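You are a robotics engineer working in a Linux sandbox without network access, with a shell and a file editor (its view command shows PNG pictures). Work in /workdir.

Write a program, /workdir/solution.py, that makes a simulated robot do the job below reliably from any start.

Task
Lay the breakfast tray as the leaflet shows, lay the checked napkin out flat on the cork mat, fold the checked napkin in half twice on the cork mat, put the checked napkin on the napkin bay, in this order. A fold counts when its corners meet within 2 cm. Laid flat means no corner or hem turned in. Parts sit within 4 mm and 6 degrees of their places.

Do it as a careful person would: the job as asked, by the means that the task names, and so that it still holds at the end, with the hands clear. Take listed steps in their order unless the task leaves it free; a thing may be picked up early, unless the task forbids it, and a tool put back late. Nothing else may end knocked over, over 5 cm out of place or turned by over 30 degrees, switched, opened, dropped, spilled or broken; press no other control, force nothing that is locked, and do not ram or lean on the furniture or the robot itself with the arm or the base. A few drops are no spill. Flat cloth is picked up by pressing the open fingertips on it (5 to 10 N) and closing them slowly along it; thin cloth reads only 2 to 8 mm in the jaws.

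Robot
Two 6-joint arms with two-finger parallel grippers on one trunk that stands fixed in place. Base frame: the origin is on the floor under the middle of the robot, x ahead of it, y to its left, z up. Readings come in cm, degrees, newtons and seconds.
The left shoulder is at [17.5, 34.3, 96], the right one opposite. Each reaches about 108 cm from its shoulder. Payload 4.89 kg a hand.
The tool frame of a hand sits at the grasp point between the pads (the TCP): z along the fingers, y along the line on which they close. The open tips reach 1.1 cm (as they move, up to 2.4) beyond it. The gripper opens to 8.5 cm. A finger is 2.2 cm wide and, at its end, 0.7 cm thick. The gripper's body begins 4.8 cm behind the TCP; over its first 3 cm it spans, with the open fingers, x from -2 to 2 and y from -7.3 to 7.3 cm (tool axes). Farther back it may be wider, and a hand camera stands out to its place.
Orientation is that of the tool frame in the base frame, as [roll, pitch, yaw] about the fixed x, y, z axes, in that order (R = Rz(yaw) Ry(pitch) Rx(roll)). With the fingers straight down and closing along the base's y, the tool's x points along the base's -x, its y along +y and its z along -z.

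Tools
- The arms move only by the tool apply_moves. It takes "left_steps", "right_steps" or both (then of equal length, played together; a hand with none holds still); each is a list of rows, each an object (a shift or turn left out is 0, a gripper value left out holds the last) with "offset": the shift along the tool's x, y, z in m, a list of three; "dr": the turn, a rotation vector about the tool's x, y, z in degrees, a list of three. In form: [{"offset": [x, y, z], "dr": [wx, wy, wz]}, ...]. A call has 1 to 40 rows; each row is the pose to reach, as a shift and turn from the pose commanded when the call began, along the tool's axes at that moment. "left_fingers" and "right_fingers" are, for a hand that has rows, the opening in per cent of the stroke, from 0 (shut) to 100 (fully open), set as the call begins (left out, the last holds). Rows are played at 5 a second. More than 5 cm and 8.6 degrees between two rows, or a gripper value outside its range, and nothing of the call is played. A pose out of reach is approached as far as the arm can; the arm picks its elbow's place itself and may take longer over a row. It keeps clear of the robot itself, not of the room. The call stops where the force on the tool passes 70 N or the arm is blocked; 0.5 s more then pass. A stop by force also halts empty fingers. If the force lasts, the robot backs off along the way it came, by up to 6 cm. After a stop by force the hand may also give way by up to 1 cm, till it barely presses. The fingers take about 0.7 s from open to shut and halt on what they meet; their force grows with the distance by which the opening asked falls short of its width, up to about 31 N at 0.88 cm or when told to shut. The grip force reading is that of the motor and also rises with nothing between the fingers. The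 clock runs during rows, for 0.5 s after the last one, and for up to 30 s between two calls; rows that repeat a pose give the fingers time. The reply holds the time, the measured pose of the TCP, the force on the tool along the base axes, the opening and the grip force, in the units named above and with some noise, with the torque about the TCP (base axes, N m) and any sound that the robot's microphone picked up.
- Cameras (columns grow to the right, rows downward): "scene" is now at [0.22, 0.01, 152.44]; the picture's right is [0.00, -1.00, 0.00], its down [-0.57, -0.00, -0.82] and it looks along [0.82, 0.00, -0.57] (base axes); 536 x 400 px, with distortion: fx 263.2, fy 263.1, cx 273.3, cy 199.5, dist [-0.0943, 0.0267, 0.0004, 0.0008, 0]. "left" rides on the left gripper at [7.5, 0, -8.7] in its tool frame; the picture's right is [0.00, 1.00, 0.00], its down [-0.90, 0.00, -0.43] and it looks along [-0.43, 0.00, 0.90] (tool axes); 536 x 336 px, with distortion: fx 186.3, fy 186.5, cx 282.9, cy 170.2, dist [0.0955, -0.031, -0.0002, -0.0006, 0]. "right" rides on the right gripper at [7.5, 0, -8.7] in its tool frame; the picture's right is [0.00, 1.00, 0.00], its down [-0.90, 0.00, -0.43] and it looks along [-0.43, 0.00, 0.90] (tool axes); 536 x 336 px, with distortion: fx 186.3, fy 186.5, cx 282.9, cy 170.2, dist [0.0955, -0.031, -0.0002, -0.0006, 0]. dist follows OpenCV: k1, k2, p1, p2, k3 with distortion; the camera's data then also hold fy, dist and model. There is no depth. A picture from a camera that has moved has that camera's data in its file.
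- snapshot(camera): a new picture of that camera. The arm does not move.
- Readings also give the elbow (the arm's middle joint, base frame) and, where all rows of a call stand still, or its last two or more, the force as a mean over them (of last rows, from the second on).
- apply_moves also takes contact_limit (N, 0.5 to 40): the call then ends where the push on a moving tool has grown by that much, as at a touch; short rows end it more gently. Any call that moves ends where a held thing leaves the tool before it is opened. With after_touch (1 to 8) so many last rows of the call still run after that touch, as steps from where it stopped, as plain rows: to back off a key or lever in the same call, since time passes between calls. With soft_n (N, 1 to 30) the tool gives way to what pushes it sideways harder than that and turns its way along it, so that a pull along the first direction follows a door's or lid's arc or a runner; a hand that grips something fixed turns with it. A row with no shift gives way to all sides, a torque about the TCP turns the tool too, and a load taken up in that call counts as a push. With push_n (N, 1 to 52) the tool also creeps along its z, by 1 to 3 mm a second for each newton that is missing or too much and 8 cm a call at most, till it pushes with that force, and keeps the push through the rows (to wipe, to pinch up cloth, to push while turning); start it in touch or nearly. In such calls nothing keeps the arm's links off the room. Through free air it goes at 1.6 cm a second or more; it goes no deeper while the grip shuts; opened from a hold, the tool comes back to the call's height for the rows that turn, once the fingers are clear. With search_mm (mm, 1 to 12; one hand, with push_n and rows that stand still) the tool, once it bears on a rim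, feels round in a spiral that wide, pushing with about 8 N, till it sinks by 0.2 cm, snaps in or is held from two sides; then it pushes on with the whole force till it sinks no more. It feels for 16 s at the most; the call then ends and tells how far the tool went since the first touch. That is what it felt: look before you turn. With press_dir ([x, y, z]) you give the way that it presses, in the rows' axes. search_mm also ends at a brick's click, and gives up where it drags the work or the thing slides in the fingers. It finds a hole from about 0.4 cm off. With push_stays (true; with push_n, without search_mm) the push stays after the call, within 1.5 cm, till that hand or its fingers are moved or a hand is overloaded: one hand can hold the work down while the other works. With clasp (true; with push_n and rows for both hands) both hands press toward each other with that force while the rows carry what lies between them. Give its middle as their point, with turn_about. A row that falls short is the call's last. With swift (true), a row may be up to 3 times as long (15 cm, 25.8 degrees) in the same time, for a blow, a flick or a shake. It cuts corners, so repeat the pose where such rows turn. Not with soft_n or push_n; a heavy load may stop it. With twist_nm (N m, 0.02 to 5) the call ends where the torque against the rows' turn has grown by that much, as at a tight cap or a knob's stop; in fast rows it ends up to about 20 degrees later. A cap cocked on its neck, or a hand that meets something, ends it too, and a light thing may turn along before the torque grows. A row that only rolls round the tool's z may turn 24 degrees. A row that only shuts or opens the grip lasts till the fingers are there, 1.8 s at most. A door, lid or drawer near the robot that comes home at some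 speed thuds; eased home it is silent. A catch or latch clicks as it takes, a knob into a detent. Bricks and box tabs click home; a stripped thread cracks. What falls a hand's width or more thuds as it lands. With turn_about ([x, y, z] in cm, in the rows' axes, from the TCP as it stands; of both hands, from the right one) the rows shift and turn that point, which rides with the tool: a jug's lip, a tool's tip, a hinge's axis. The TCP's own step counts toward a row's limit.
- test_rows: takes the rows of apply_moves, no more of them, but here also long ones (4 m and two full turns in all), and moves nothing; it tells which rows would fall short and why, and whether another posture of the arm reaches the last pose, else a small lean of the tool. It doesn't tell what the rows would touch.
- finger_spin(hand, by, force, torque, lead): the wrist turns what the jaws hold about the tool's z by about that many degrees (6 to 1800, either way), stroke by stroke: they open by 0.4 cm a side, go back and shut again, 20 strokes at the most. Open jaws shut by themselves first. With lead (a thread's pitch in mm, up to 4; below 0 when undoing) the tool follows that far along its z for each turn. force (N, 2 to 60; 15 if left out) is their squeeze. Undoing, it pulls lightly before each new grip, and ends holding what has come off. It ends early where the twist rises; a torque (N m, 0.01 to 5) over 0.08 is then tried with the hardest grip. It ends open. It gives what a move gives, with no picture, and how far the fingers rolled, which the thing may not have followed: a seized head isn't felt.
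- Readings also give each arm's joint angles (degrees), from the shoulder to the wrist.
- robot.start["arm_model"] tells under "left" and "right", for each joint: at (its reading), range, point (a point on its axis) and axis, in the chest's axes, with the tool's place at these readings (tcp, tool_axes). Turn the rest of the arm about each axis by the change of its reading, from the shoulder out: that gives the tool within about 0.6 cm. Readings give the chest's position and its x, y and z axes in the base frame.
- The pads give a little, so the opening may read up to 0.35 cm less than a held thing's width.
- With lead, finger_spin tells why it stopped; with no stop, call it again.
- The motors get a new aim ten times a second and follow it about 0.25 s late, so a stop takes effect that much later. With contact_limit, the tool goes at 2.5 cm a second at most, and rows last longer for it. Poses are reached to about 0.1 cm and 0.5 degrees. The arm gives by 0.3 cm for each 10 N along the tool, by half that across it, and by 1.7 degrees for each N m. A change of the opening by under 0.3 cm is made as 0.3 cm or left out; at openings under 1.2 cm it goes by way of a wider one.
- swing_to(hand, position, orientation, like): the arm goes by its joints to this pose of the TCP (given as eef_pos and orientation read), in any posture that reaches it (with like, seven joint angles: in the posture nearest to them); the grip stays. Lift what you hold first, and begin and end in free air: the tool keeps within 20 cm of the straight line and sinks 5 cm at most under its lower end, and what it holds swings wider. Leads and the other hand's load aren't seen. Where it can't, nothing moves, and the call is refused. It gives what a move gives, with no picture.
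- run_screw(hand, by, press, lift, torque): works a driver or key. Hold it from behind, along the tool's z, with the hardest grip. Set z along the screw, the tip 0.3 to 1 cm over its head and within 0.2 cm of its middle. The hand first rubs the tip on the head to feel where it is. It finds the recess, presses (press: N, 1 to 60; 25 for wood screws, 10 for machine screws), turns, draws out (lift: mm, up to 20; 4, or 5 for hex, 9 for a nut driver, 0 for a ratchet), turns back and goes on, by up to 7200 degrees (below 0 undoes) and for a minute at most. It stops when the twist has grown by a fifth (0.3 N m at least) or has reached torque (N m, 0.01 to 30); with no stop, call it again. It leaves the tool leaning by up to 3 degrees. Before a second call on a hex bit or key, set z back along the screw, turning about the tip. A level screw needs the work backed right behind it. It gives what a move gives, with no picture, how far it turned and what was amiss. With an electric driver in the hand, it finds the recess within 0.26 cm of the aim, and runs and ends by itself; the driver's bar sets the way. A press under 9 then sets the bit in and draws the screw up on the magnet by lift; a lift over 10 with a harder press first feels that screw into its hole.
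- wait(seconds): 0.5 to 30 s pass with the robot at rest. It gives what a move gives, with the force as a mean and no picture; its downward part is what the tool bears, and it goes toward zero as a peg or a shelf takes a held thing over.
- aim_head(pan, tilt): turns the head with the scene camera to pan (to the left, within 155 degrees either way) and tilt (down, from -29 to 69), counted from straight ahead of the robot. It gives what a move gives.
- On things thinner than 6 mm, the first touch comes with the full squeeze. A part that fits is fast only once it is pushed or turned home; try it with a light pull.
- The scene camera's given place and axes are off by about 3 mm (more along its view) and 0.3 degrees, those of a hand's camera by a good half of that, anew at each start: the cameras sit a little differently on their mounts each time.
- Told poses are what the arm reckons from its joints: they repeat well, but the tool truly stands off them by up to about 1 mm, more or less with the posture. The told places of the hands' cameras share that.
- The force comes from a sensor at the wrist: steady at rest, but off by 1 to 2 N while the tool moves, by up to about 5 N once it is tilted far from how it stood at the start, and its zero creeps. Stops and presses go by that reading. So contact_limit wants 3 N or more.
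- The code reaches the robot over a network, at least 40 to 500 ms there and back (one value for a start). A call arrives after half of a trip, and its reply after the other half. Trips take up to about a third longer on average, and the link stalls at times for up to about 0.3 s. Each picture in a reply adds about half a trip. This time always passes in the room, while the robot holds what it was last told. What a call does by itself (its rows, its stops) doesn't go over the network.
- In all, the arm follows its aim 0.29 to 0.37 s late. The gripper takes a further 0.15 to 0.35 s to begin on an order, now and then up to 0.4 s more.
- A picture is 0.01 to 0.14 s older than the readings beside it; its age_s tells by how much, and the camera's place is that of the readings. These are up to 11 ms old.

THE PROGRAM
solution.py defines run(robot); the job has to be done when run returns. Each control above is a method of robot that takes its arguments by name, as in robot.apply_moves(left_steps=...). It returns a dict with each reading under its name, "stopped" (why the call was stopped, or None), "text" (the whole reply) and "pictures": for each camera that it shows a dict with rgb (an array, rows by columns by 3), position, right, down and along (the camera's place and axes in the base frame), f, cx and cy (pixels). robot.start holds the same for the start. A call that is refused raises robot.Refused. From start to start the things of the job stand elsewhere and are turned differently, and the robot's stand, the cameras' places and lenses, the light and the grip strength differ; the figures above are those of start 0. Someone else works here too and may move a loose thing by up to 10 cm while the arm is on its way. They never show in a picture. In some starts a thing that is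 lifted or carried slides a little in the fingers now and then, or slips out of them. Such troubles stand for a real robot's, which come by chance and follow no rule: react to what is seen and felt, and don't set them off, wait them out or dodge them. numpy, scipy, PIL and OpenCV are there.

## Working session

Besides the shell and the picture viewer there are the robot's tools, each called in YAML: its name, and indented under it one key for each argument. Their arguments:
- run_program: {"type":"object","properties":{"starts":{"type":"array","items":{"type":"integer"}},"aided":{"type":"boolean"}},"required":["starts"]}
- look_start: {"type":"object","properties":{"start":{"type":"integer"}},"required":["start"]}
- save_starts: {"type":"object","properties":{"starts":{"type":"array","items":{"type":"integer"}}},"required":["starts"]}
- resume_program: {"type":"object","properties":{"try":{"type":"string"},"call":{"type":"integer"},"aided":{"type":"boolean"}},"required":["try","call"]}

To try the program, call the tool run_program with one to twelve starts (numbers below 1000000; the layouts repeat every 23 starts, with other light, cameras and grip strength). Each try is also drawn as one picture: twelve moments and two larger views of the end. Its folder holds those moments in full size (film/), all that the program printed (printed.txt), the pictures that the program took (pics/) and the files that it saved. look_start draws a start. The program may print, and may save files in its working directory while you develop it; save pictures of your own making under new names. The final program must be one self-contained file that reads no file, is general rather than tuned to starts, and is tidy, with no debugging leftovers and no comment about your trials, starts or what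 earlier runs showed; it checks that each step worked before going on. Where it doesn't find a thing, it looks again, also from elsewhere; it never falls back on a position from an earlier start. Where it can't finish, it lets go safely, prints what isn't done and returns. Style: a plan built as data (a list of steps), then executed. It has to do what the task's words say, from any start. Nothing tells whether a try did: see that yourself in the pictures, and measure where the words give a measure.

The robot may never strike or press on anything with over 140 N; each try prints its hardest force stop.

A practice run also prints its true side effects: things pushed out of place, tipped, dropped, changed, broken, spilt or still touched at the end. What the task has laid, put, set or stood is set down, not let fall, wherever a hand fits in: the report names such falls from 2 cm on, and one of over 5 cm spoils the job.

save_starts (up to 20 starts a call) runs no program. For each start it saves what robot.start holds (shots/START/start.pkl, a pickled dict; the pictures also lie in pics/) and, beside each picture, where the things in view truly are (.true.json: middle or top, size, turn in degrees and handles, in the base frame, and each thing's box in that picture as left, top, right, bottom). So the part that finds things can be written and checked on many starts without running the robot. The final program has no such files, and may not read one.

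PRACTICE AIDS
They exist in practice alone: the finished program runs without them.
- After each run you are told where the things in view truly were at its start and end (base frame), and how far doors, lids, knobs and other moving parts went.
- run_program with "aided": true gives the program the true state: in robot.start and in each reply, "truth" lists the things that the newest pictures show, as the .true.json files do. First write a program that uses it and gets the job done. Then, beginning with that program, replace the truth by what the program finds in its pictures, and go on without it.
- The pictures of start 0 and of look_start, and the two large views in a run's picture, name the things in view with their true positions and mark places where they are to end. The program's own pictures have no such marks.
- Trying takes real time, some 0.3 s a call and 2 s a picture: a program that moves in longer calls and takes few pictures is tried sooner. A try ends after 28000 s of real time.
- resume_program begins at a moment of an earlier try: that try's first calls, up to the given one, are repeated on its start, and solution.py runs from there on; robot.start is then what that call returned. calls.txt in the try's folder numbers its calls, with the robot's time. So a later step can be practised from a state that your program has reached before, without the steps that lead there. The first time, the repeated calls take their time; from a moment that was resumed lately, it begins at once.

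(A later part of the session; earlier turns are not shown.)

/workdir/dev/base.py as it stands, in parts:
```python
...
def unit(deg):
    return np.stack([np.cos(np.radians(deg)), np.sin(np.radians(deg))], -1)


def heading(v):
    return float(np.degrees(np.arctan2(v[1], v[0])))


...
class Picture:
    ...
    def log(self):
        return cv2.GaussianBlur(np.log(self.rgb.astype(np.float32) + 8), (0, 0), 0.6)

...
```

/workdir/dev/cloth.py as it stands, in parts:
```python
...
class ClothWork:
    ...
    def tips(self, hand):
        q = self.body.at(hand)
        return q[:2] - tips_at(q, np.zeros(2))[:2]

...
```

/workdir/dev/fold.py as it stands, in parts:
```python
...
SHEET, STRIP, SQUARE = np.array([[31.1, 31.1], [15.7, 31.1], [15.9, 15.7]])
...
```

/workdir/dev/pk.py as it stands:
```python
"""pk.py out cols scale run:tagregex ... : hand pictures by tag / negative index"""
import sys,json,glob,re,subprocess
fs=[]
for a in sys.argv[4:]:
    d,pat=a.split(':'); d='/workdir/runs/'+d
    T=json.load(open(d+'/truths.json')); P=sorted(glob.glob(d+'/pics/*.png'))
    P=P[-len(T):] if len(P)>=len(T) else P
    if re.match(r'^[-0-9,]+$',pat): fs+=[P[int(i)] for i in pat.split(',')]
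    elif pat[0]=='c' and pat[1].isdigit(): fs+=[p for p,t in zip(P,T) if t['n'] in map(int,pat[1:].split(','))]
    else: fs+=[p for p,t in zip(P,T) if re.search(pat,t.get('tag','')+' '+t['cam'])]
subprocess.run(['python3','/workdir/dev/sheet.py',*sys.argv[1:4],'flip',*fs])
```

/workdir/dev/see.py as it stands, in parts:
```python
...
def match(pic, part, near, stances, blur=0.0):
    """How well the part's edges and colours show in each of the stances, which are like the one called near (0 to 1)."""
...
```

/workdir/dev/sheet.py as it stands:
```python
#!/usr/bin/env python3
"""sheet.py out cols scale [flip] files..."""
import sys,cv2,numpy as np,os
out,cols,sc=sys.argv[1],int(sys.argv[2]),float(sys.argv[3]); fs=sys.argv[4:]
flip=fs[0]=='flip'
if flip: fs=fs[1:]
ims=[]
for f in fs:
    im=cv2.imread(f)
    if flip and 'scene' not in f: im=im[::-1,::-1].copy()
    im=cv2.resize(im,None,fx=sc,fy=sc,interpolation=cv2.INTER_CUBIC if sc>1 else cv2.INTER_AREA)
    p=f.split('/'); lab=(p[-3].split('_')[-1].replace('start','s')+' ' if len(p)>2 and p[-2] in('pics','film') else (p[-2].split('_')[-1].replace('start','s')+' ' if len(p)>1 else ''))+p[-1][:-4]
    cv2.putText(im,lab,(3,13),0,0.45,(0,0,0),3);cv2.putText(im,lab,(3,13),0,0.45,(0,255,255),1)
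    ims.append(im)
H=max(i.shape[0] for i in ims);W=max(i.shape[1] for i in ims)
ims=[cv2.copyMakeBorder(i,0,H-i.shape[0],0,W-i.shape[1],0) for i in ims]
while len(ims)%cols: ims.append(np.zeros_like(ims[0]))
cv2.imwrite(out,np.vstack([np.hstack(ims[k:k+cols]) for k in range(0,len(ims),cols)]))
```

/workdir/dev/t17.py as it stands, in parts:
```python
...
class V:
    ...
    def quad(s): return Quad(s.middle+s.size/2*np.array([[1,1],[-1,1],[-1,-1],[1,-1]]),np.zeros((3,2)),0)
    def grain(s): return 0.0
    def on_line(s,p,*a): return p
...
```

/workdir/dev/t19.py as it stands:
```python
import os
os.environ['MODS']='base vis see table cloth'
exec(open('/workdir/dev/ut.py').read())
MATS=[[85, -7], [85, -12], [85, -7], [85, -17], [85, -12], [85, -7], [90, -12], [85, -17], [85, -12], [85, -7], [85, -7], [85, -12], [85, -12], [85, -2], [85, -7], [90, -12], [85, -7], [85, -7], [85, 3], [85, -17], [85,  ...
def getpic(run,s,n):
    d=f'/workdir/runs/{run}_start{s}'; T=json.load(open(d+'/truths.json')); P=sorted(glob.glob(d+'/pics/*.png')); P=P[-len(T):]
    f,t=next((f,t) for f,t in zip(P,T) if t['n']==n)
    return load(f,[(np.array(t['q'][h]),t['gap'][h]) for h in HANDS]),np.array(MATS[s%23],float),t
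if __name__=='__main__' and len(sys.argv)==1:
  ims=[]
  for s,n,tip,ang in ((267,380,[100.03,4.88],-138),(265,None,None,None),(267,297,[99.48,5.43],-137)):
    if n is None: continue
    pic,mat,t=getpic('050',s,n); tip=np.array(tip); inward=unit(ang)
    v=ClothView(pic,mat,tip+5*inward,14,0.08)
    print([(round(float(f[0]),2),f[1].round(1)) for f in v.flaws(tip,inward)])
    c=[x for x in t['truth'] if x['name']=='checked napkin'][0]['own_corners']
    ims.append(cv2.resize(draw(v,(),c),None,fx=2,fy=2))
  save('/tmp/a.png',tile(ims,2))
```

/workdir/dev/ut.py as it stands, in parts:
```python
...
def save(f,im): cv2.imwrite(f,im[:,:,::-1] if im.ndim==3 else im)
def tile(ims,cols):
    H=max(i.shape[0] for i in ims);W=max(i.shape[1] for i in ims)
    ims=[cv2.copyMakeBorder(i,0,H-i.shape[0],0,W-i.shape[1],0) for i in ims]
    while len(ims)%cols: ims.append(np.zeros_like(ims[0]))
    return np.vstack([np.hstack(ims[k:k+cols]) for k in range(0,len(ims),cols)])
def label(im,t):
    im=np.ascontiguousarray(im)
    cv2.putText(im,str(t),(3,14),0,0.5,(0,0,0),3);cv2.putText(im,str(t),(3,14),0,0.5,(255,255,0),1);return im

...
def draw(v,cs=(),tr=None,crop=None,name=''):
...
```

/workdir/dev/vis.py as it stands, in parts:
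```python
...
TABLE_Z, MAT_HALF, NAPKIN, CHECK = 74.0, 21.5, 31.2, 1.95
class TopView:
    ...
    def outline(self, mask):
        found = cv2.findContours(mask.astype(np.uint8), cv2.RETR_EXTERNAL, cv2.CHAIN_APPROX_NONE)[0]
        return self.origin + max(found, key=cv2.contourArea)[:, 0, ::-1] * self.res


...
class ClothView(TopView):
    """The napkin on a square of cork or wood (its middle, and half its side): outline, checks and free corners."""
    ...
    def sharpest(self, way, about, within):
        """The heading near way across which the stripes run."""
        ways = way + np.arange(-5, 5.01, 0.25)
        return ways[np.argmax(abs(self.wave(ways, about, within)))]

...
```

```bash
cd /workdir/runs; awk '/DONE feel/{f=1} f{print}' 050_start267/log.txt | grep -E 'survey|drawn|shoulder|aim|TROUBLE|taut|pinched' | sed -E 's/, /,/g; s/ F\[[^]]*\]//g; s/np\.float64\(([^)]*)\)/\1/g' | cut -c1-260 | head -48; cd ../dev; python3 pk.py /tmp/a.png 3 1.0 050_start267:c99,115,132,141,156,181,190,206,246; for d in ../runs/049_start* ../runs/050_start*; do echo -n "$(basename $d | cut -c10-): "; awk '/DONE feel|DONE lay the boiled/{f=1} f{print} /DONE lay the napkin/{exit}' $d/log.txt | grep -oE 'survey [0-9]+|TROUBLE.*' | tr '\n' ' ' | sed 's/survey //g'; echo; done
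```

```text
[197.2 c99] survey 254:  [[73.4,-9.7,74.1],[84.7,-15.5,74.2],[92.5,-10.3,74.1],[70.7,-0.6,74.1]] 0.26
[203.8 c104] aim right [92.74,-10.45] 0.93 [([92.56,-10.24],0.94)]
[210.9 c108] pinched: r [91.6,-9.3,77.7,63.7,2.5,5.1] g0.0/17.8 [[73.4,-9.7,74.1],[84.7,-15.5,74.1],[93.4,-10.3,74.1],[70.7,-0.6,74.1]] 0.27
[212.4 c110] aim right [92.74,-10.45] 0.93 [([93.65,-10.41],0.96)]
[219.1 c114] pinched: r [92.4,-9.5,77.6,63.7,2.4,5.6] g0.2/23.0 [[73.4,-9.7,74.1],[84.7,-15.5,74.1],[92.5,-9.5,75.1],[70.8,-0.3,74.3]] 0.28
[227.8 c116] drawn out: r [95.5,-21.9,79.1,44.7,2.2,0.6] g0.2/22.8 [[59.6,-15.7,67.2],[66.9,-18.9,74.1],[95.5,-22.0,76.6],[70.7,-8.7,74.0]] 0.36
[230.6 c118] drawn 332.98 35.93 R 0.96 0 0 28.73 [('W',[59.8,-15.3],0.77,36),('W',[60.7,-11.7],0.65,36),('R',[97.3,-21.1],0.62,2),('P',[96.0,-25.8],0.58,4)]
[230.6 c118] shoulder [70.7,-7.3] [-0.24,-0.97]
[239.1 c123] pinched: l [70.3,-8.5,77.8,-13.9,-0.3,-0.3] g0.28/22.9 [[59.9,-14.6,67.4],[67.1,-17.8,74.1],[95.5,-22.1,76.6],[71.3,-7.9,74.1]] 0.34
[245.4 c125] taut: l [57.0,5.9,108.6,-50.0,0.1,-0.1] g0.28/23.0 | r [57.1,-24.0,108.7,50.0,0.0,-0.3] g0.2/22.6 [[55.5,14.7,92.2],[57.4,0.9,95.9],[57.1,-24.2,106.2],[58.5,2.4,98.5]] 0.17
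[261.2 c132] survey 329:  [[83.4,14.1,74.1],[89.0,1.8,74.1],[97.2,-25.3,74.1],[92.5,2.6,74.1]] 0.33
[265.7 c135] aim right [95.66,-26.11] 0.57 [([98.49,-25.32],0.57)]
[273.6 c139] pinched: r [97.5,-24.4,77.7,-13.0,1.9,-0.7] g0.2/23.0 [[84.0,13.5,74.1],[89.2,0.9,74.1],[96.9,-24.4,75.0],[92.6,1.7,74.1]] 0.32
[282.3 c141] drawn out: r [95.4,-22.0,79.0,44.8,1.8,0.7] g0.2/22.2 [[61.6,-17.1,66.3],[66.2,-19.9,74.2],[95.2,-22.4,76.3],[68.6,-17.9,74.0]] 0.32
[285.0 c143] drawn 302.97 35.6 P 0.57 0 0 29.51 [('P',[61.7,-19.5],0.56,34),('P',[61.1,-12.2],0.49,36),('P',[96.6,-26.6],0.46,5),('P',[95.5,-22.6],0.45,1)]
[285.0 c143] shoulder [69.6,-7.8] [-0.09,-1.0]
[293.6 c148] pinched: l [69.6,-9.2,77.7,-5.4,0.1,-0.1] g0.28/23.1 [[60.1,-16.0,66.6],[66.7,-18.6,74.2],[95.3,-22.4,76.3],[69.4,-16.5,74.0]] 0.31
[298.9 c150] taut: l [57.0,5.6,108.6,-49.9,-0.1,-0.2] g0.28/22.8 | r [57.0,-23.5,108.6,49.8,0.1,0.1] g0.2/22.6 [[56.9,13.5,92.5],[55.5,2.6,96.3],[56.8,-23.8,106.0],[57.0,1.7,98.2]] 0.18
[313.4 c156] survey 334:  [[83.3,14.3,74.3],[88.1,1.9,74.1],[96.6,-25.4,74.1],[91.5,1.5,74.0]] 0.33
[317.9 c159] aim right [96.16,-26.08] 0.5 [([97.61,-25.35],0.57)]
[324.8 c163] pinched: r [97.0,-24.3,77.6,11.3,3.9,1.0] g0.16/22.9 [[84.1,13.6,74.3],[88.3,1.1,74.1],[96.6,-24.5,75.6],[91.6,0.6,74.0]] 0.33
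[334.6 c165] drawn out: r [95.6,-21.9,79.1,45.0,2.0,0.4] g0.16/22.9 [[60.3,-17.8,66.3],[66.4,-19.8,74.1],[95.3,-22.4,77.1],[68.8,-18.5,74.0]] 0.32
[337.6 c167] drawn 293.61 35.6 P 0.57 0 0 29.29 [('P',[61.5,-12.3],0.5,35),('R',[64.8,-20.5],0.44,31),('P',[95.9,-22.2],0.42,0),('P',[96.6,-26.4],0.37,5)]
[337.6 c167] shoulder [69.7,-8.2] [-0.11,-0.99]
[346.7 c172] pinched: l [69.6,-9.6,77.7,-6.5,0.1,-0.1] g0.28/22.8 [[59.6,-16.5,66.9],[66.9,-18.7,74.1],[95.4,-22.4,77.1],[69.2,-17.3,74.0]] 0.29
[351.7 c174] taut: l [56.9,5.0,108.6,-50.0,-0.0,-0.1] g0.28/23.1 | r [56.9,-23.1,108.6,50.1,0.2,0.2] g0.16/22.9 [[53.0,15.2,92.9],[55.1,2.7,96.0],[56.6,-23.6,106.6],[55.9,2.0,97.7]] 0.16
[368.3 c181] survey 329:  [[84.1,15.2,74.4],[88.1,3.3,74.1],[96.1,-25.2,74.1],[90.1,2.3,74.0]] 0.33
[373.3 c184] aim right [84.96,14.47] 0.56 [([84.57,14.25],0.57)]
[380.7 c188] pinched: r [85.5,13.7,77.7,73.6,5.8,19.3] g0.2/22.8 [[85.4,14.6,75.4],[87.3,3.6,74.1],[96.9,-24.6,74.1],[89.3,2.7,74.0]] 0.32
[389.9 c190] drawn out: r [95.4,-22.0,79.1,45.1,2.0,0.3] g0.2/22.5 [[95.3,-21.6,76.5],[74.7,-6.0,74.3],[57.6,-22.0,70.4],[79.2,-4.2,74.1]] 0.45
[392.8 c192] drawn 398.58 32.03 P 0.57 2 2 24.07 [('P',[79.0,-4.4],0.92,24),('P',[74.7,-6.0],0.81,26),('R',[63.9,-15.7],0.67,32),('R',[63.2,-19.8],0.64,32)]
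[392.8 c192] shoulder [79.02,-4.4] [-0.06,-1.0]
[401.1 c197] pinched: l [79.0,-5.7,77.7,-3.3,0.2,-0.0] g0.2/23.0 [[95.4,-21.7,76.5],[74.8,-5.2,75.1],[57.6,-21.1,70.4],[78.9,-5.6,75.7]] 0.45
[405.9 c199] taut: l [57.0,2.5,108.7,-50.2,-0.1,-0.3] g0.2/22.7 | r [57.0,-20.4,108.7,49.6,0.2,0.4] g0.2/22.7 [[57.0,-20.1,106.1],[51.8,-12.4,81.1],[51.8,4.1,78.8],[57.1,2.5,106.8]] 0.13
[420.7 c206] survey 826:  [[96.2,-18.7,75.9],[68.5,-17.7,74.6],[68.1,4.6,75.6],[97.8,2.5,74.8]] 0.81
[424.9 c209] aim right [68.09,-22.02] 0.9 [([67.87,-22.02],0.84)]
[431.8 c213] pinched: r [68.7,-21.2,77.8,-45.1,-0.1,0.1] g0.2/22.7 [[95.4,-19.1,75.9],[68.3,-18.6,74.3],[67.1,3.7,75.6],[96.9,2.2,74.8]] 0.83
[442.3 c215] drawn out: r [95.5,-21.9,79.0,45.0,1.6,0.5] g0.2/23.0 [[72.7,-10.2,74.1],[93.9,-22.5,74.5],[71.3,-20.3,75.6],[88.3,-1.8,74.8]] 0.41
[445.0 c217] drawn 410.59 26.14 R 0.84 0 0 21.57 [('R',[71.4,-20.7],0.87,24),('P',[90.2,-3.4],0.48,19),('P',[95.0,-23.0],0.48,1),('R',[99.8,-21.3],0.38,4)]
[459.3 c225] aim right [71.39,-20.73] 0.87 [([71.14,-21.26],0.83)]
[466.2 c229] pinched: r [72.1,-20.4,77.7,-47.9,-0.1,0.1] g0.16/23.3 [[72.5,-10.9,74.1],[92.3,-23.1,74.2],[71.5,-19.8,77.0],[87.8,-1.9,74.8]] 0.42
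[475.2 c231] drawn out: r [95.6,-22.0,79.1,44.7,1.8,0.4] g0.16/22.9 [[61.2,-8.9,75.3],[70.5,-17.2,75.0],[95.0,-22.6,78.4],[68.4,-19.7,74.9]] 0.44
[478.1 c233] drawn 407.56 35.48 R 0.83 0 0 28.85 [('W',[62.4,-10.1],0.77,35),('W',[63.6,-13.9],0.73,33),('P',[63.1,-7.0],0.65,36),('W',[62.9,-12.2],0.62,34)]
[478.1 c233] shoulder [73.8,-3.1] [-0.29,-0.96]
[493.2 c238] pinched: l [73.5,-4.4,77.7,-16.8,-0.2,-0.0] g0.28/23.1 [[61.9,-7.9,75.1],[70.6,-14.4,74.1],[95.0,-22.7,78.3],[68.4,-19.7,75.0]] 0.44
[499.6 c240] taut: l [56.9,6.8,108.6,-50.2,-0.2,0.2] g0.28/23.3 | r [57.0,-24.7,108.6,50.2,0.3,0.0] g0.16/22.8 [[55.3,1.9,99.6],[58.9,1.6,95.4],[56.5,-25.4,107.9],[57.7,-7.4,86.4]] 0.14
[514.6 c246] survey 582:  [[89.9,0.9,74.4],[88.3,1.2,74.2],[99.7,-25.8,76.5],[76.4,-9.3,74.8]] 0.55
[519.4 c249] aim right [100.97,-24.44] 0.4 [([100.97,-23.13],0.56)]
230: 193 766 984 
231: 166 817 972 
232: 196 712 944 
233: 191 968 
234: 252 317 978 983 968 
235: 204 820 975 
236: 198 799 965 
237: 184 816 966 
243: 161 811 940 
245: 193 748 956 
248: 184 941 
249: 162 346 843 976 979 979 
259: 194 742 951 
261: 249 413 837 955 
262: 178 782 966 
263: 173 587 823 948 
264: 174 773 967 
265: 176 934 942 957 
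267: 254 329 334 329 826 582 939 987 978 977 957 978 978 TROUBLE lay the napkin out flat the napkin does not come to lie flat 976 
268: 192 785 954 
269: 192 750 968 
271: 186 773 960 
274: 169 957 
275: 179 778 970 
```

View /tmp/a.png

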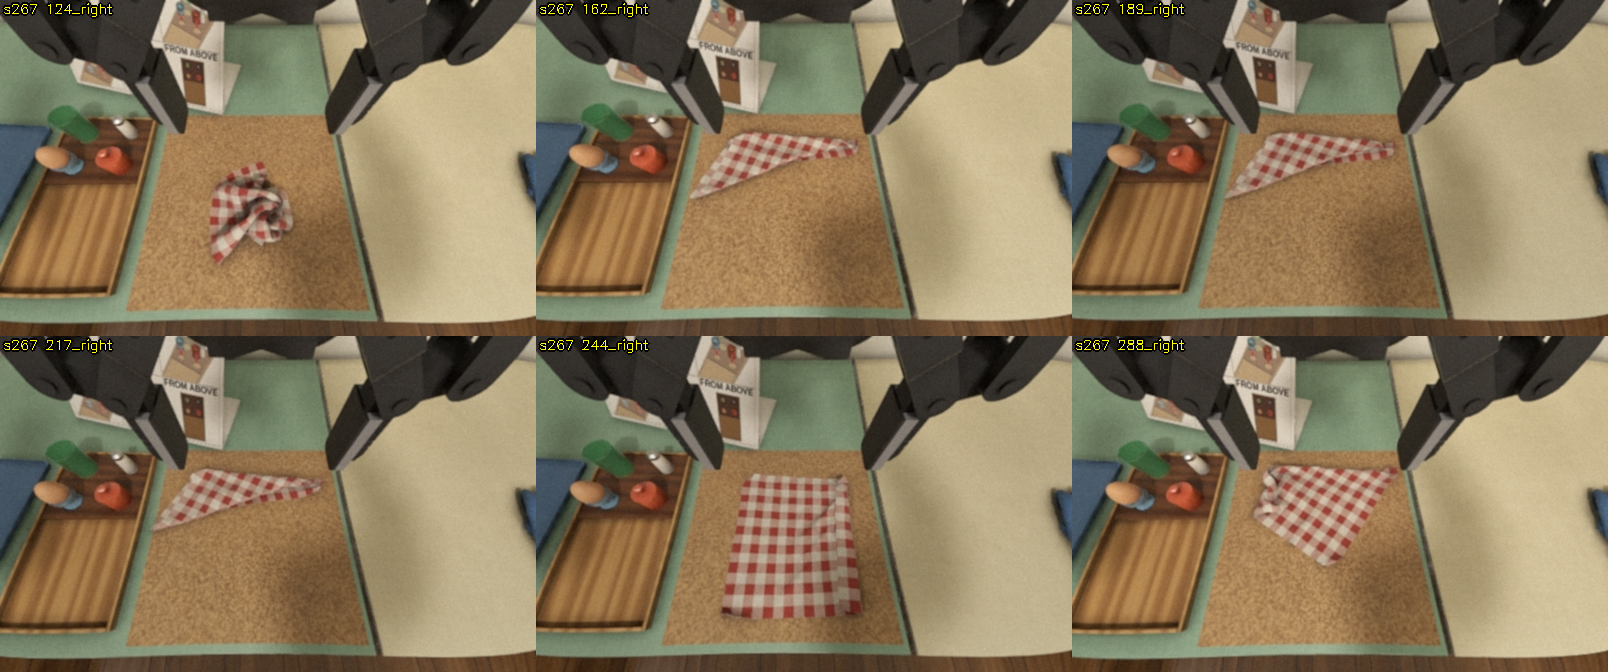

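```bash
cd /workdir/dev; cat > fl.py <<'E'
import sys,re,json,glob,numpy as np
from scipy import optimize
def C(l): return np.array(json.loads(re.findall(r'\[\[.*\]\]',l)[-1]))
for d in sorted(sum([glob.glob(f'/workdir/runs/{r}_start*') for r in sys.argv[1:]],[])):
    L=open(d+'/log.txt').read().split('\n')
    for i,l in enumerate(L):
        if 'DONE lay the napkin' in l:
            c=C(l); m=c.mean(0); a=np.degrees(np.arctan2(c[:,1]-m[1],c[:,0]-m[0]))%360; c=c[np.argsort(a)]
            g=float(re.search(r'3d \S+ \d+ (\S+)',next(x for x in L[i:] if 'SEE' in x)).group(1)) if any('SEE' in x for x in L[i:]) else 0
            U=np.array([[np.cos(np.radians(g+k)),np.sin(np.radians(g+k))] for k in (45,135,225,315)])
            r=optimize.least_squares(lambda p:(c[:,:2]-p-22.06*U).ravel(),m[:2],loss='cauchy',f_scale=0.3)
            off=c[:,:2]-r.x-22.06*U
            last={}
            for x in L[:i]:
                mm=re.search(r'corner (\d) \[([\d.-]+),',x)
                if mm: last[int(mm.group(1))]=mm.group(2)
            print(d[-12:].replace('start',''),l.split()[-1],' | '.join(f"in {-off[k]@U[k]:4.1f} side {off[k]@[-U[k][1],U[k][0]]:4.1f} z{c[k,2]-74:.1f} seen {last.get(k):4s}" for k in range(4)))
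E
python3 fl.py 049 050
```

```text
049_230 0.98 in  0.3 side -0.4 z1.1 seen 0.64 | in  0.0 side  0.0 z0.1 seen 0.2  | in  0.1 side -0.0 z0.1 seen 0.67 | in  1.3 side  0.3 z1.2 seen 1.06
049_231 0.98 in  0.5 side -0.4 z1.3 seen 0.62 | in  0.3 side  0.2 z0.1 seen 0.3  | in  0.3 side  0.1 z0.7 seen 0.97 | in  0.3 side -0.0 z0.1 seen 0.76
049_232 0.98 in  0.4 side -0.5 z1.0 seen 0.67 | in -0.2 side -0.1 z0.1 seen 0.13 | in  0.1 side  0.2 z0.1 seen 0.77 | in  0.2 side -0.1 z0.3 seen 0.22
049_233 0.99 in  0.3 side -0.3 z0.1 seen 0.93 | in -0.2 side -0.1 z0.1 seen 0.38 | in -0.0 side  0.1 z0.1 seen 0.28 | in  0.4 side  0.5 z1.2 seen 1.05
049_234 0.99 in -0.3 side -0.1 z0.7 seen 0.31 | in  1.4 side -0.1 z1.0 seen 1.09 | in -0.2 side  0.0 z0.1 seen 0.35 | in  0.9 side  0.5 z1.6 seen 1.12
049_235 1.0 in  0.5 side -0.4 z1.2 seen 0.79 | in -0.1 side -0.0 z0.1 seen 0.34 | in -0.0 side  0.2 z0.1 seen 0.73 | in  0.4 side  0.4 z1.0 seen 0.75
049_235 0.98 in  0.0 side -0.1 z0.3 seen 0.93 | in  0.2 side -0.1 z0.1 seen 0.41 | in -0.0 side -0.2 z0.1 seen 0.35 | in  1.9 side  0.2 z0.7 seen 0.96
049_236 0.98 in  0.8 side -0.4 z1.0 seen 1.02 | in  0.1 side -0.1 z0.1 seen 0.04 | in  0.3 side  0.2 z0.1 seen 0.91 | in  0.1 side -0.1 z0.1 seen 0.76
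049_236 0.98 in  0.8 side -0.4 z1.4 seen 0.86 | in  0.1 side  0.0 z0.1 seen 0.2  | in  0.4 side -0.0 z0.1 seen 0.97 | in  0.1 side -0.0 z0.4 seen 0.91
049_237 0.98 in  0.5 side -0.2 z1.7 seen 1.07 | in  0.0 side  0.0 z0.1 seen 0.35 | in  0.3 side  0.1 z0.1 seen 0.9  | in  1.0 side  1.0 z1.2 seen 1.14
049_243 0.97 in  0.4 side  0.1 z1.8 seen 1.04 | in  0.4 side -0.4 z0.1 seen 0.31 | in  0.1 side  0.0 z0.1 seen 0.32 | in  1.1 side  1.0 z1.1 seen 0.99
049_245 0.99 in  0.7 side -0.3 z1.5 seen 1.05 | in  0.1 side -0.3 z0.1 seen 0.32 | in -0.0 side  0.2 z0.1 seen 0.48 | in  0.8 side  0.6 z0.8 seen 0.81
049_245 0.98 in  0.6 side -0.2 z0.4 seen 0.9  | in  0.2 side -0.1 z0.1 seen 0.54 | in  0.2 side  0.0 z0.1 seen 0.65 | in  1.7 side  0.4 z1.0 seen 1.12
049_248 0.98 in  0.1 side  0.0 z0.1 seen 1.04 | in  0.4 side -0.3 z0.1 seen 0.6  | in  0.1 side  0.0 z0.1 seen 0.34 | in  0.7 side  0.4 z1.8 seen 0.96
049_248 0.97 in  0.7 side -0.2 z0.1 seen 1.12 | in  0.4 side -0.2 z0.1 seen 0.65 | in  0.5 side  0.4 z0.5 seen 0.82 | in  0.5 side  0.4 z0.5 seen 1.11
049_249 0.99 in  0.0 side -0.2 z0.1 seen 0.81 | in  0.1 side  0.0 z0.1 seen 0.58 | in  0.1 side -0.2 z0.1 seen 0.58 | in  1.5 side -0.2 z1.1 seen 1.13
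050_259 0.98 in  1.8 side -0.7 z0.8 seen 1.11 | in  0.2 side -0.1 z0.1 seen 0.02 | in  0.0 side  0.1 z0.1 seen 0.93 | in  0.5 side -0.1 z1.1 seen 0.96
050_261 0.98 in  1.0 side -0.6 z1.2 seen 0.99 | in  0.6 side  0.6 z0.1 seen 0.58 | in  0.4 side -0.2 z0.5 seen 1.08 | in -0.0 side  0.1 z0.1 seen 0.6 
050_262 0.98 in  0.3 side -0.2 z1.2 seen 0.7  | in -0.0 side -0.1 z0.1 seen 0.18 | in  0.1 side  0.2 z0.1 seen 0.73 | in  0.7 side  0.4 z0.7 seen 0.78
050_263 0.96 in  0.1 side  0.0 z1.4 seen 0.46 | in  0.5 side  0.5 z0.2 seen 0.12 | in  0.2 side  0.0 z0.2 seen 0.36 | in  0.7 side  0.6 z0.6 seen 0.78
050_264 0.99 in  0.3 side -0.3 z0.4 seen 0.8  | in  0.0 side  0.0 z0.1 seen 0.14 | in  0.3 side  0.2 z0.1 seen 0.71 | in  0.4 side  0.2 z0.4 seen 0.89
050_265 0.98 in  0.0 side -0.1 z0.9 seen 0.59 | in  0.8 side -0.1 z0.1 seen 1.14 | in  0.1 side -0.2 z0.8 seen 0.61 | in  2.1 side  0.5 z1.0 seen 1.05
050_268 0.99 in  0.5 side -0.3 z1.3 seen 0.52 | in  0.1 side  0.1 z0.1 seen 0.34 | in  0.4 side  0.0 z1.4 seen 0.98 | in  0.9 side -0.7 z1.2 seen 0.97
050_269 0.98 in  0.1 side -0.1 z1.0 seen 0.58 | in  0.0 side  0.1 z0.1 seen 0.28 | in  0.3 side  0.3 z1.1 seen 0.89 | in  0.5 side  0.2 z0.4 seen 0.69
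050_271 0.99 in  1.5 side -0.4 z0.8 seen 1.14 | in -0.0 side -0.1 z0.1 seen 0.27 | in -0.1 side  0.1 z0.1 seen 0.66 | in  0.4 side  0.5 z0.1 seen 0.73
050_274 0.98 in  1.2 side -0.4 z0.1 seen 1.11 | in -0.3 side  0.2 z0.2 seen 0.35 | in -0.0 side  0.2 z0.1 seen 0.23 | in  0.1 side  0.4 z0.8 seen 0.74
050_275 0.99 in  0.4 side -0.3 z1.4 seen 0.79 | in -0.0 side -0.1 z0.1 seen 0.21 | in  0.6 side  0.7 z0.1 seen 1.12 | in  0.9 side  0.4 z1.2 seen 1.1 
```

```bash
cd /workdir/runs; for d in 049_start* 050_start*; do echo -n "$(basename $d | cut -c10-): "; awk '/DONE lay the marmalade pot lid/{f=1} f{print} /DONE lay the boiled/{exit}' $d/log.txt | grep -E 'gripped|carried|touched|sits' | sed -E 's/ \[\[.*//; s/^\[[^]]*\] //; s/, /,/g; s/l \[[^,]*,[^,]*,([^,]*),[^]]*\]/z\1/; s/sits boiled egg [^]]*\]//' | tr '\n' ' '; echo; done | cut -c1-230; grep -n 'row' 050_start271/log.txt | sed -n 7,9p
```

```text
230: gripped: z78.6 F[0.6,-0.6,0.5] g4.25/22.6 carried: z83.3 F[-0.2,0.2,0.4] g4.25/22.0 touched -0.06: z80.9 F[0.2,-0.3,0.5] g4.25/22.7    [90.7,32.5,79.9] 2 
231: gripped: z78.5 F[0.0,0.0,0.0] g4.26/37.6 carried: z83.3 F[-0.1,0.7,-0.9] g4.26/37.5 touched -0.01: z80.9 F[0.3,0.6,0.3] g4.26/37.5    [90.6,27.4,79.9] 0 
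232: gripped: z78.6 F[0.9,0.7,0.5] g4.22/24.5 carried: z83.4 F[0.1,0.2,0.3] g4.22/24.8 touched -0.04: z80.9 F[0.7,-0.9,0.5] g4.22/24.8    [90.5,32.5,79.9] 1 
233: gripped: z78.6 F[0.1,-1.2,0.3] g4.25/27.8 carried: z83.3 F[0.2,-0.7,-1.1] g4.25/28.0 touched -0.03: z80.9 F[-0.3,-1.5,0.0] g4.25/27.3    [90.7,22.5,79.9] 0 
234: gripped: z78.5 F[0.0,0.3,0.4] g4.07/37.2 carried: z83.3 F[0.1,0.4,-0.7] g4.07/36.9 touched -0.10: z80.8 F[0.6,-0.1,-0.4] g4.07/37.6    [90.7,27.6,79.7] 1 
235: gripped: z78.5 F[0.1,-0.5,1.6] g4.15/41.7 carried: z83.3 F[-0.1,0.4,0.6] g4.15/41.7 touched -0.26: z80.7 F[0.0,0.0,1.1] g4.15/41.2    [90.7,32.5,79.9] 2 
236: gripped: z78.6 F[-0.2,0.3,0.6] g4.23/25.7 carried: z83.3 F[-0.4,0.7,-0.5] g4.23/26.1 touched -0.02: z80.9 F[0.0,0.1,0.3] g4.23/25.9    [95.6,27.5,79.9] 0 
237: gripped: z78.6 F[0.0,-0.4,-0.2] g4.24/29.9 carried: z83.3 F[-0.1,0.0,-0.4] g4.24/29.4 touched -0.08: z80.9 F[0.4,0.2,0.0] g4.24/30.0    [90.7,22.5,79.9] 2 
243: gripped: z78.5 F[-0.4,-0.1,-0.5] g4.24/25.6 carried: z83.3 F[-0.7,0.5,-1.2] g4.24/25.6 touched -0.02: z80.9 F[-0.7,0.4,0.1] g4.24/25.2    [90.6,37.6,79.9] 0 
245: gripped: z78.5 F[0.3,-0.2,0.5] g4.24/34.7 carried: z83.3 F[0.6,-0.2,-1.1] g4.24/34.7 touched -0.07: z80.9 F[0.3,0.0,0.4] g4.24/35.2    [95.7,27.5,79.9] 0 
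248: gripped: z78.5 F[0.1,-0.2,-0.1] g4.24/23.5 carried: z83.3 F[-0.7,-0.1,-0.5] g4.24/23.7 touched 0.04: z81.0 F[-1.2,-0.2,-0.1] g4.24/23.9    [90.8,42.5,79.9] 1 
249: gripped: z78.5 F[0.0,0.6,0.5] g4.25/33.7 carried: z83.4 F[-0.5,0.4,0.1] g4.25/33.2 touched -0.05: z80.9 F[-0.2,0.3,0.6] g4.25/32.8    [90.7,22.5,79.9] 1 
259: gripped: z78.5 F[0.5,1.1,-0.1] g4.23/27.4 carried: z83.1 F[-0.2,-0.2,-0.6] g4.23/27.7 touched 0.02: z81.0 F[-0.4,-0.2,0.4] g4.23/27.5    [95.6,27.4,79.9] 2 
261: gripped: z78.6 F[0.0,-0.1,0.3] g4.25/31.5 carried: z83.4 F[-0.3,0.1,-0.2] g4.25/31.6 touched -0.05: z80.9 F[-0.5,-0.1,0.7] g4.25/32.0    [90.7,27.6,79.9] 2 
262: gripped: z78.5 F[0.3,-0.8,-0.3] g4.25/36.3 carried: z83.3 F[-0.3,-0.8,-1.2] g4.25/37.1 touched -0.10: z80.8 F[0.0,-0.6,0.0] g4.25/37.0    [90.7,32.5,79.9] 2 
263: gripped: z78.5 F[-0.9,-0.3,0.1] g4.16/41.9 carried: z83.3 F[-0.3,0.2,-0.9] g4.16/42.3 touched -0.04: z80.8 F[-0.2,0.4,0.7] g4.16/41.8    [90.7,32.5,79.9] 1 
264: gripped: z78.5 F[-0.1,0.5,0.4] g4.24/32.5 carried: z83.2 F[-0.8,0.0,-0.8] g4.24/32.2 touched -0.01: z80.9 F[0.5,-0.1,0.3] g4.24/32.9    [90.6,27.5,79.9] 2 
265: gripped: z78.6 F[-0.2,-0.3,0.0] g4.24/21.0 carried: z83.3 F[-0.1,0.4,-0.8] g4.24/20.6 touched -0.06: z80.9 F[-0.1,-0.3,0.2] g4.24/20.7    [90.7,27.6,79.9] 1 
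267: gripped: z78.5 F[-0.6,0.0,0.1] g4.24/22.9 carried: z83.4 F[-0.5,0.1,-0.3] g4.24/22.7 touched -0.02: z80.9 F[-0.6,0.1,1.4] g4.24/22.7    [90.7,32.5,79.9] 1 
268: gripped: z78.5 F[0.8,0.1,0.1] g4.23/26.8 carried: z83.2 F[-0.1,-0.2,-0.6] g4.23/26.5 touched -0.03: z80.9 F[0.2,0.6,0.4] g4.23/27.3    [95.7,27.5,79.9] 2 
269: gripped: z78.5 F[-0.2,0.1,0.1] g4.24/36.3 carried: z83.3 F[-0.6,0.6,-1.0] g4.24/36.3 touched -0.03: z80.9 F[-0.4,0.3,-0.3] g4.2/36.2    [90.7,32.5,79.9] 2 
271: gripped: z78.5 F[-0.3,-0.5,0.1] g4.07/38.7 carried: z83.3 F[0.1,0.0,-0.5] g4.07/38.6 touched -0.26: z80.7 F[0.2,-0.4,0.0] g4.07/38.1    [90.8,42.5,79.6] 2 
274: gripped: z78.6 F[0.1,-0.2,0.2] g4.24/37.6 carried: z83.3 F[0.0,-0.3,-0.5] g4.24/38.1 touched -0.03: z80.9 F[0.0,-0.5,0.4] g4.24/37.1    [90.7,22.5,79.9] 1 
275: gripped: z78.5 F[0.8,-0.7,0.3] g4.2/39.9 carried: z83.3 F[-0.2,0.1,-0.3] g4.2/40.1 touched -0.09: z80.8 F[0.5,-0.5,0.6] g4.2/40.0    [90.6,37.6,79.9] 1 
88:[312.7 c152]    stop: stopped in row 16 (left hand): the force on the tool changed by as much as was asked; the commanded pose now l
93:[342.8 c165]    stop: stopped in row 10 (left hand): the force on the tool changed by as much as was asked; the commanded pose now l
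107:[387.8 c188]    stop: stopped in row 5 (right hand): the force on the tool changed by as much as was asked; the commanded pose now l
```

```bash
cd /workdir/dev; cat > t21.py <<'E'
import sys,re; runs=sys.argv[1:]; sys.argv.append('x')
exec(open('t19.py').read())
def C(l): return np.array(json.loads(re.findall(r'\[\[.*\]\]',l)[-1]))
ims=[]
for d in sorted(sum([glob.glob(f'/workdir/runs/{r}_start*') for r in runs],[])):
    run,s=d.split('/')[-1].split('_start'); s=int(s)
    for l in open(d+'/log.txt'):
        m=re.match(r'\[\S+ c(\d+)\] STRIP',l)
        if not m: continue
        pic,mat,t=getpic(run,s,int(m.group(1))); c=C(l); c=c[np.argsort(-c[:,1])]
        v=ClothView(pic,mat,height=0.28); q=v.quad(); out=[]
        way=heading(q.tips[0]-q.tips[3])-90; line=v.outline(v.cloth)
        for k,(tip,sg) in enumerate(((q.tips[0],-1),(q.tips[3],1))):
            at=tip+3.5*sg*unit(way+90)
            rel=(line-at)@unit(np.array([way,way+90])).T
            far=np.median(rel[(abs(rel[:,1])<2.5)&(rel[:,0]>-3),0]); near=np.percentile(rel[(abs(rel[:,1])<2.5)&(rel[:,0]<-10),0],50)
            spot=at+(far-5*CHECK)*unit(way)
            off=(v.on_line(spot,v.sharpest(way,spot,6),4)-spot)@unit(way)
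            out.append(f"true {abs(c[2*k,0]-c[2*k+1,0]):.1f} off {off:5.2f} width {far-near:.2f}")
        print(run,s,' | '.join(out),f'grain {v.grain()-way:.1f}')
        if s in (262,269,243,271,235,274): ims.append(label(draw(v,(),c.tolist(),19),s))
save('/tmp/a.png',tile(ims,4))
E
python3 t21.py 049 050
```

```text
049 230 true 0.1 off -0.10 width 15.28 | true 0.2 off -0.07 width 15.27 grain 0.6
049 231 true 0.1 off  0.07 width 15.29 | true 0.3 off  0.05 width 15.20 grain 0.0
049 232 true 0.1 off -0.13 width 15.66 | true 0.3 off -0.04 width 15.41 grain 0.6
049 233 true 0.4 off -0.10 width 15.67 | true 0.3 off -0.04 width 15.58 grain 0.6
049 234 true 0.9 off  0.06 width 15.60 | true 0.1 off  0.02 width 15.49 grain -0.0
049 235 true 0.1 off  0.01 width 15.17 | true 0.1 off  0.00 width 15.40 grain 0.0
049 235 true 0.0 off -0.05 width 15.50 | true 1.3 off -0.13 width 15.49 grain 0.6
049 237 true 0.0 off -0.03 width 15.46 | true 0.2 off  0.07 width 15.27 grain 0.6
049 243 true 1.7 off -0.27 width 15.39 | true 0.5 off -0.10 width 15.69 grain -3.4
049 248 true 0.1 off  0.16 width 15.40 | true 0.1 off  0.16 width 15.50 grain -0.0
049 248 true 0.1 off  0.10 width 15.50 | true 0.7 off  0.58 width 15.15 grain 1.1
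049 249 true 0.1 off  0.01 width 15.58 | true 0.0 off -0.05 width 15.58 grain -0.0
050 259 true 0.1 off  0.42 width 15.15 | true 0.1 off  0.12 width 15.39 grain -0.0
050 261 true 0.2 off -0.04 width 15.21 | true 0.2 off  0.06 width 15.21 grain 0.6
050 262 true 1.5 off -0.60 width 15.56 | true 0.2 off -0.03 width 15.36 grain -2.9
050 263 true 0.1 off -0.21 width 15.58 | true 0.0 off -0.14 width 15.40 grain -0.0
050 264 true 0.2 off  0.13 width 15.32 | true 0.1 off  0.07 width 15.20 grain -0.0
050 265 true 0.7 off -0.07 width 15.40 | true 0.3 off -0.02 width 15.31 grain 0.6
050 268 true 0.3 off  0.24 width 15.12 | true 0.3 off  0.05 width 15.39 grain -0.0
050 269 true 1.8 off -0.65 width 15.30 | true 0.3 off -0.03 width 15.30 grain -2.9
050 271 true 0.0 off  0.05 width 15.10 | true 0.1 off -0.00 width 15.15 grain 0.0
050 274 true 0.9 off -0.44 width 15.98 | true 0.2 off -0.06 width 15.52 grain -0.0
050 275 true 0.1 off -0.05 width 15.15 | true 0.6 off -0.05 width 15.21 grain -0.0
```

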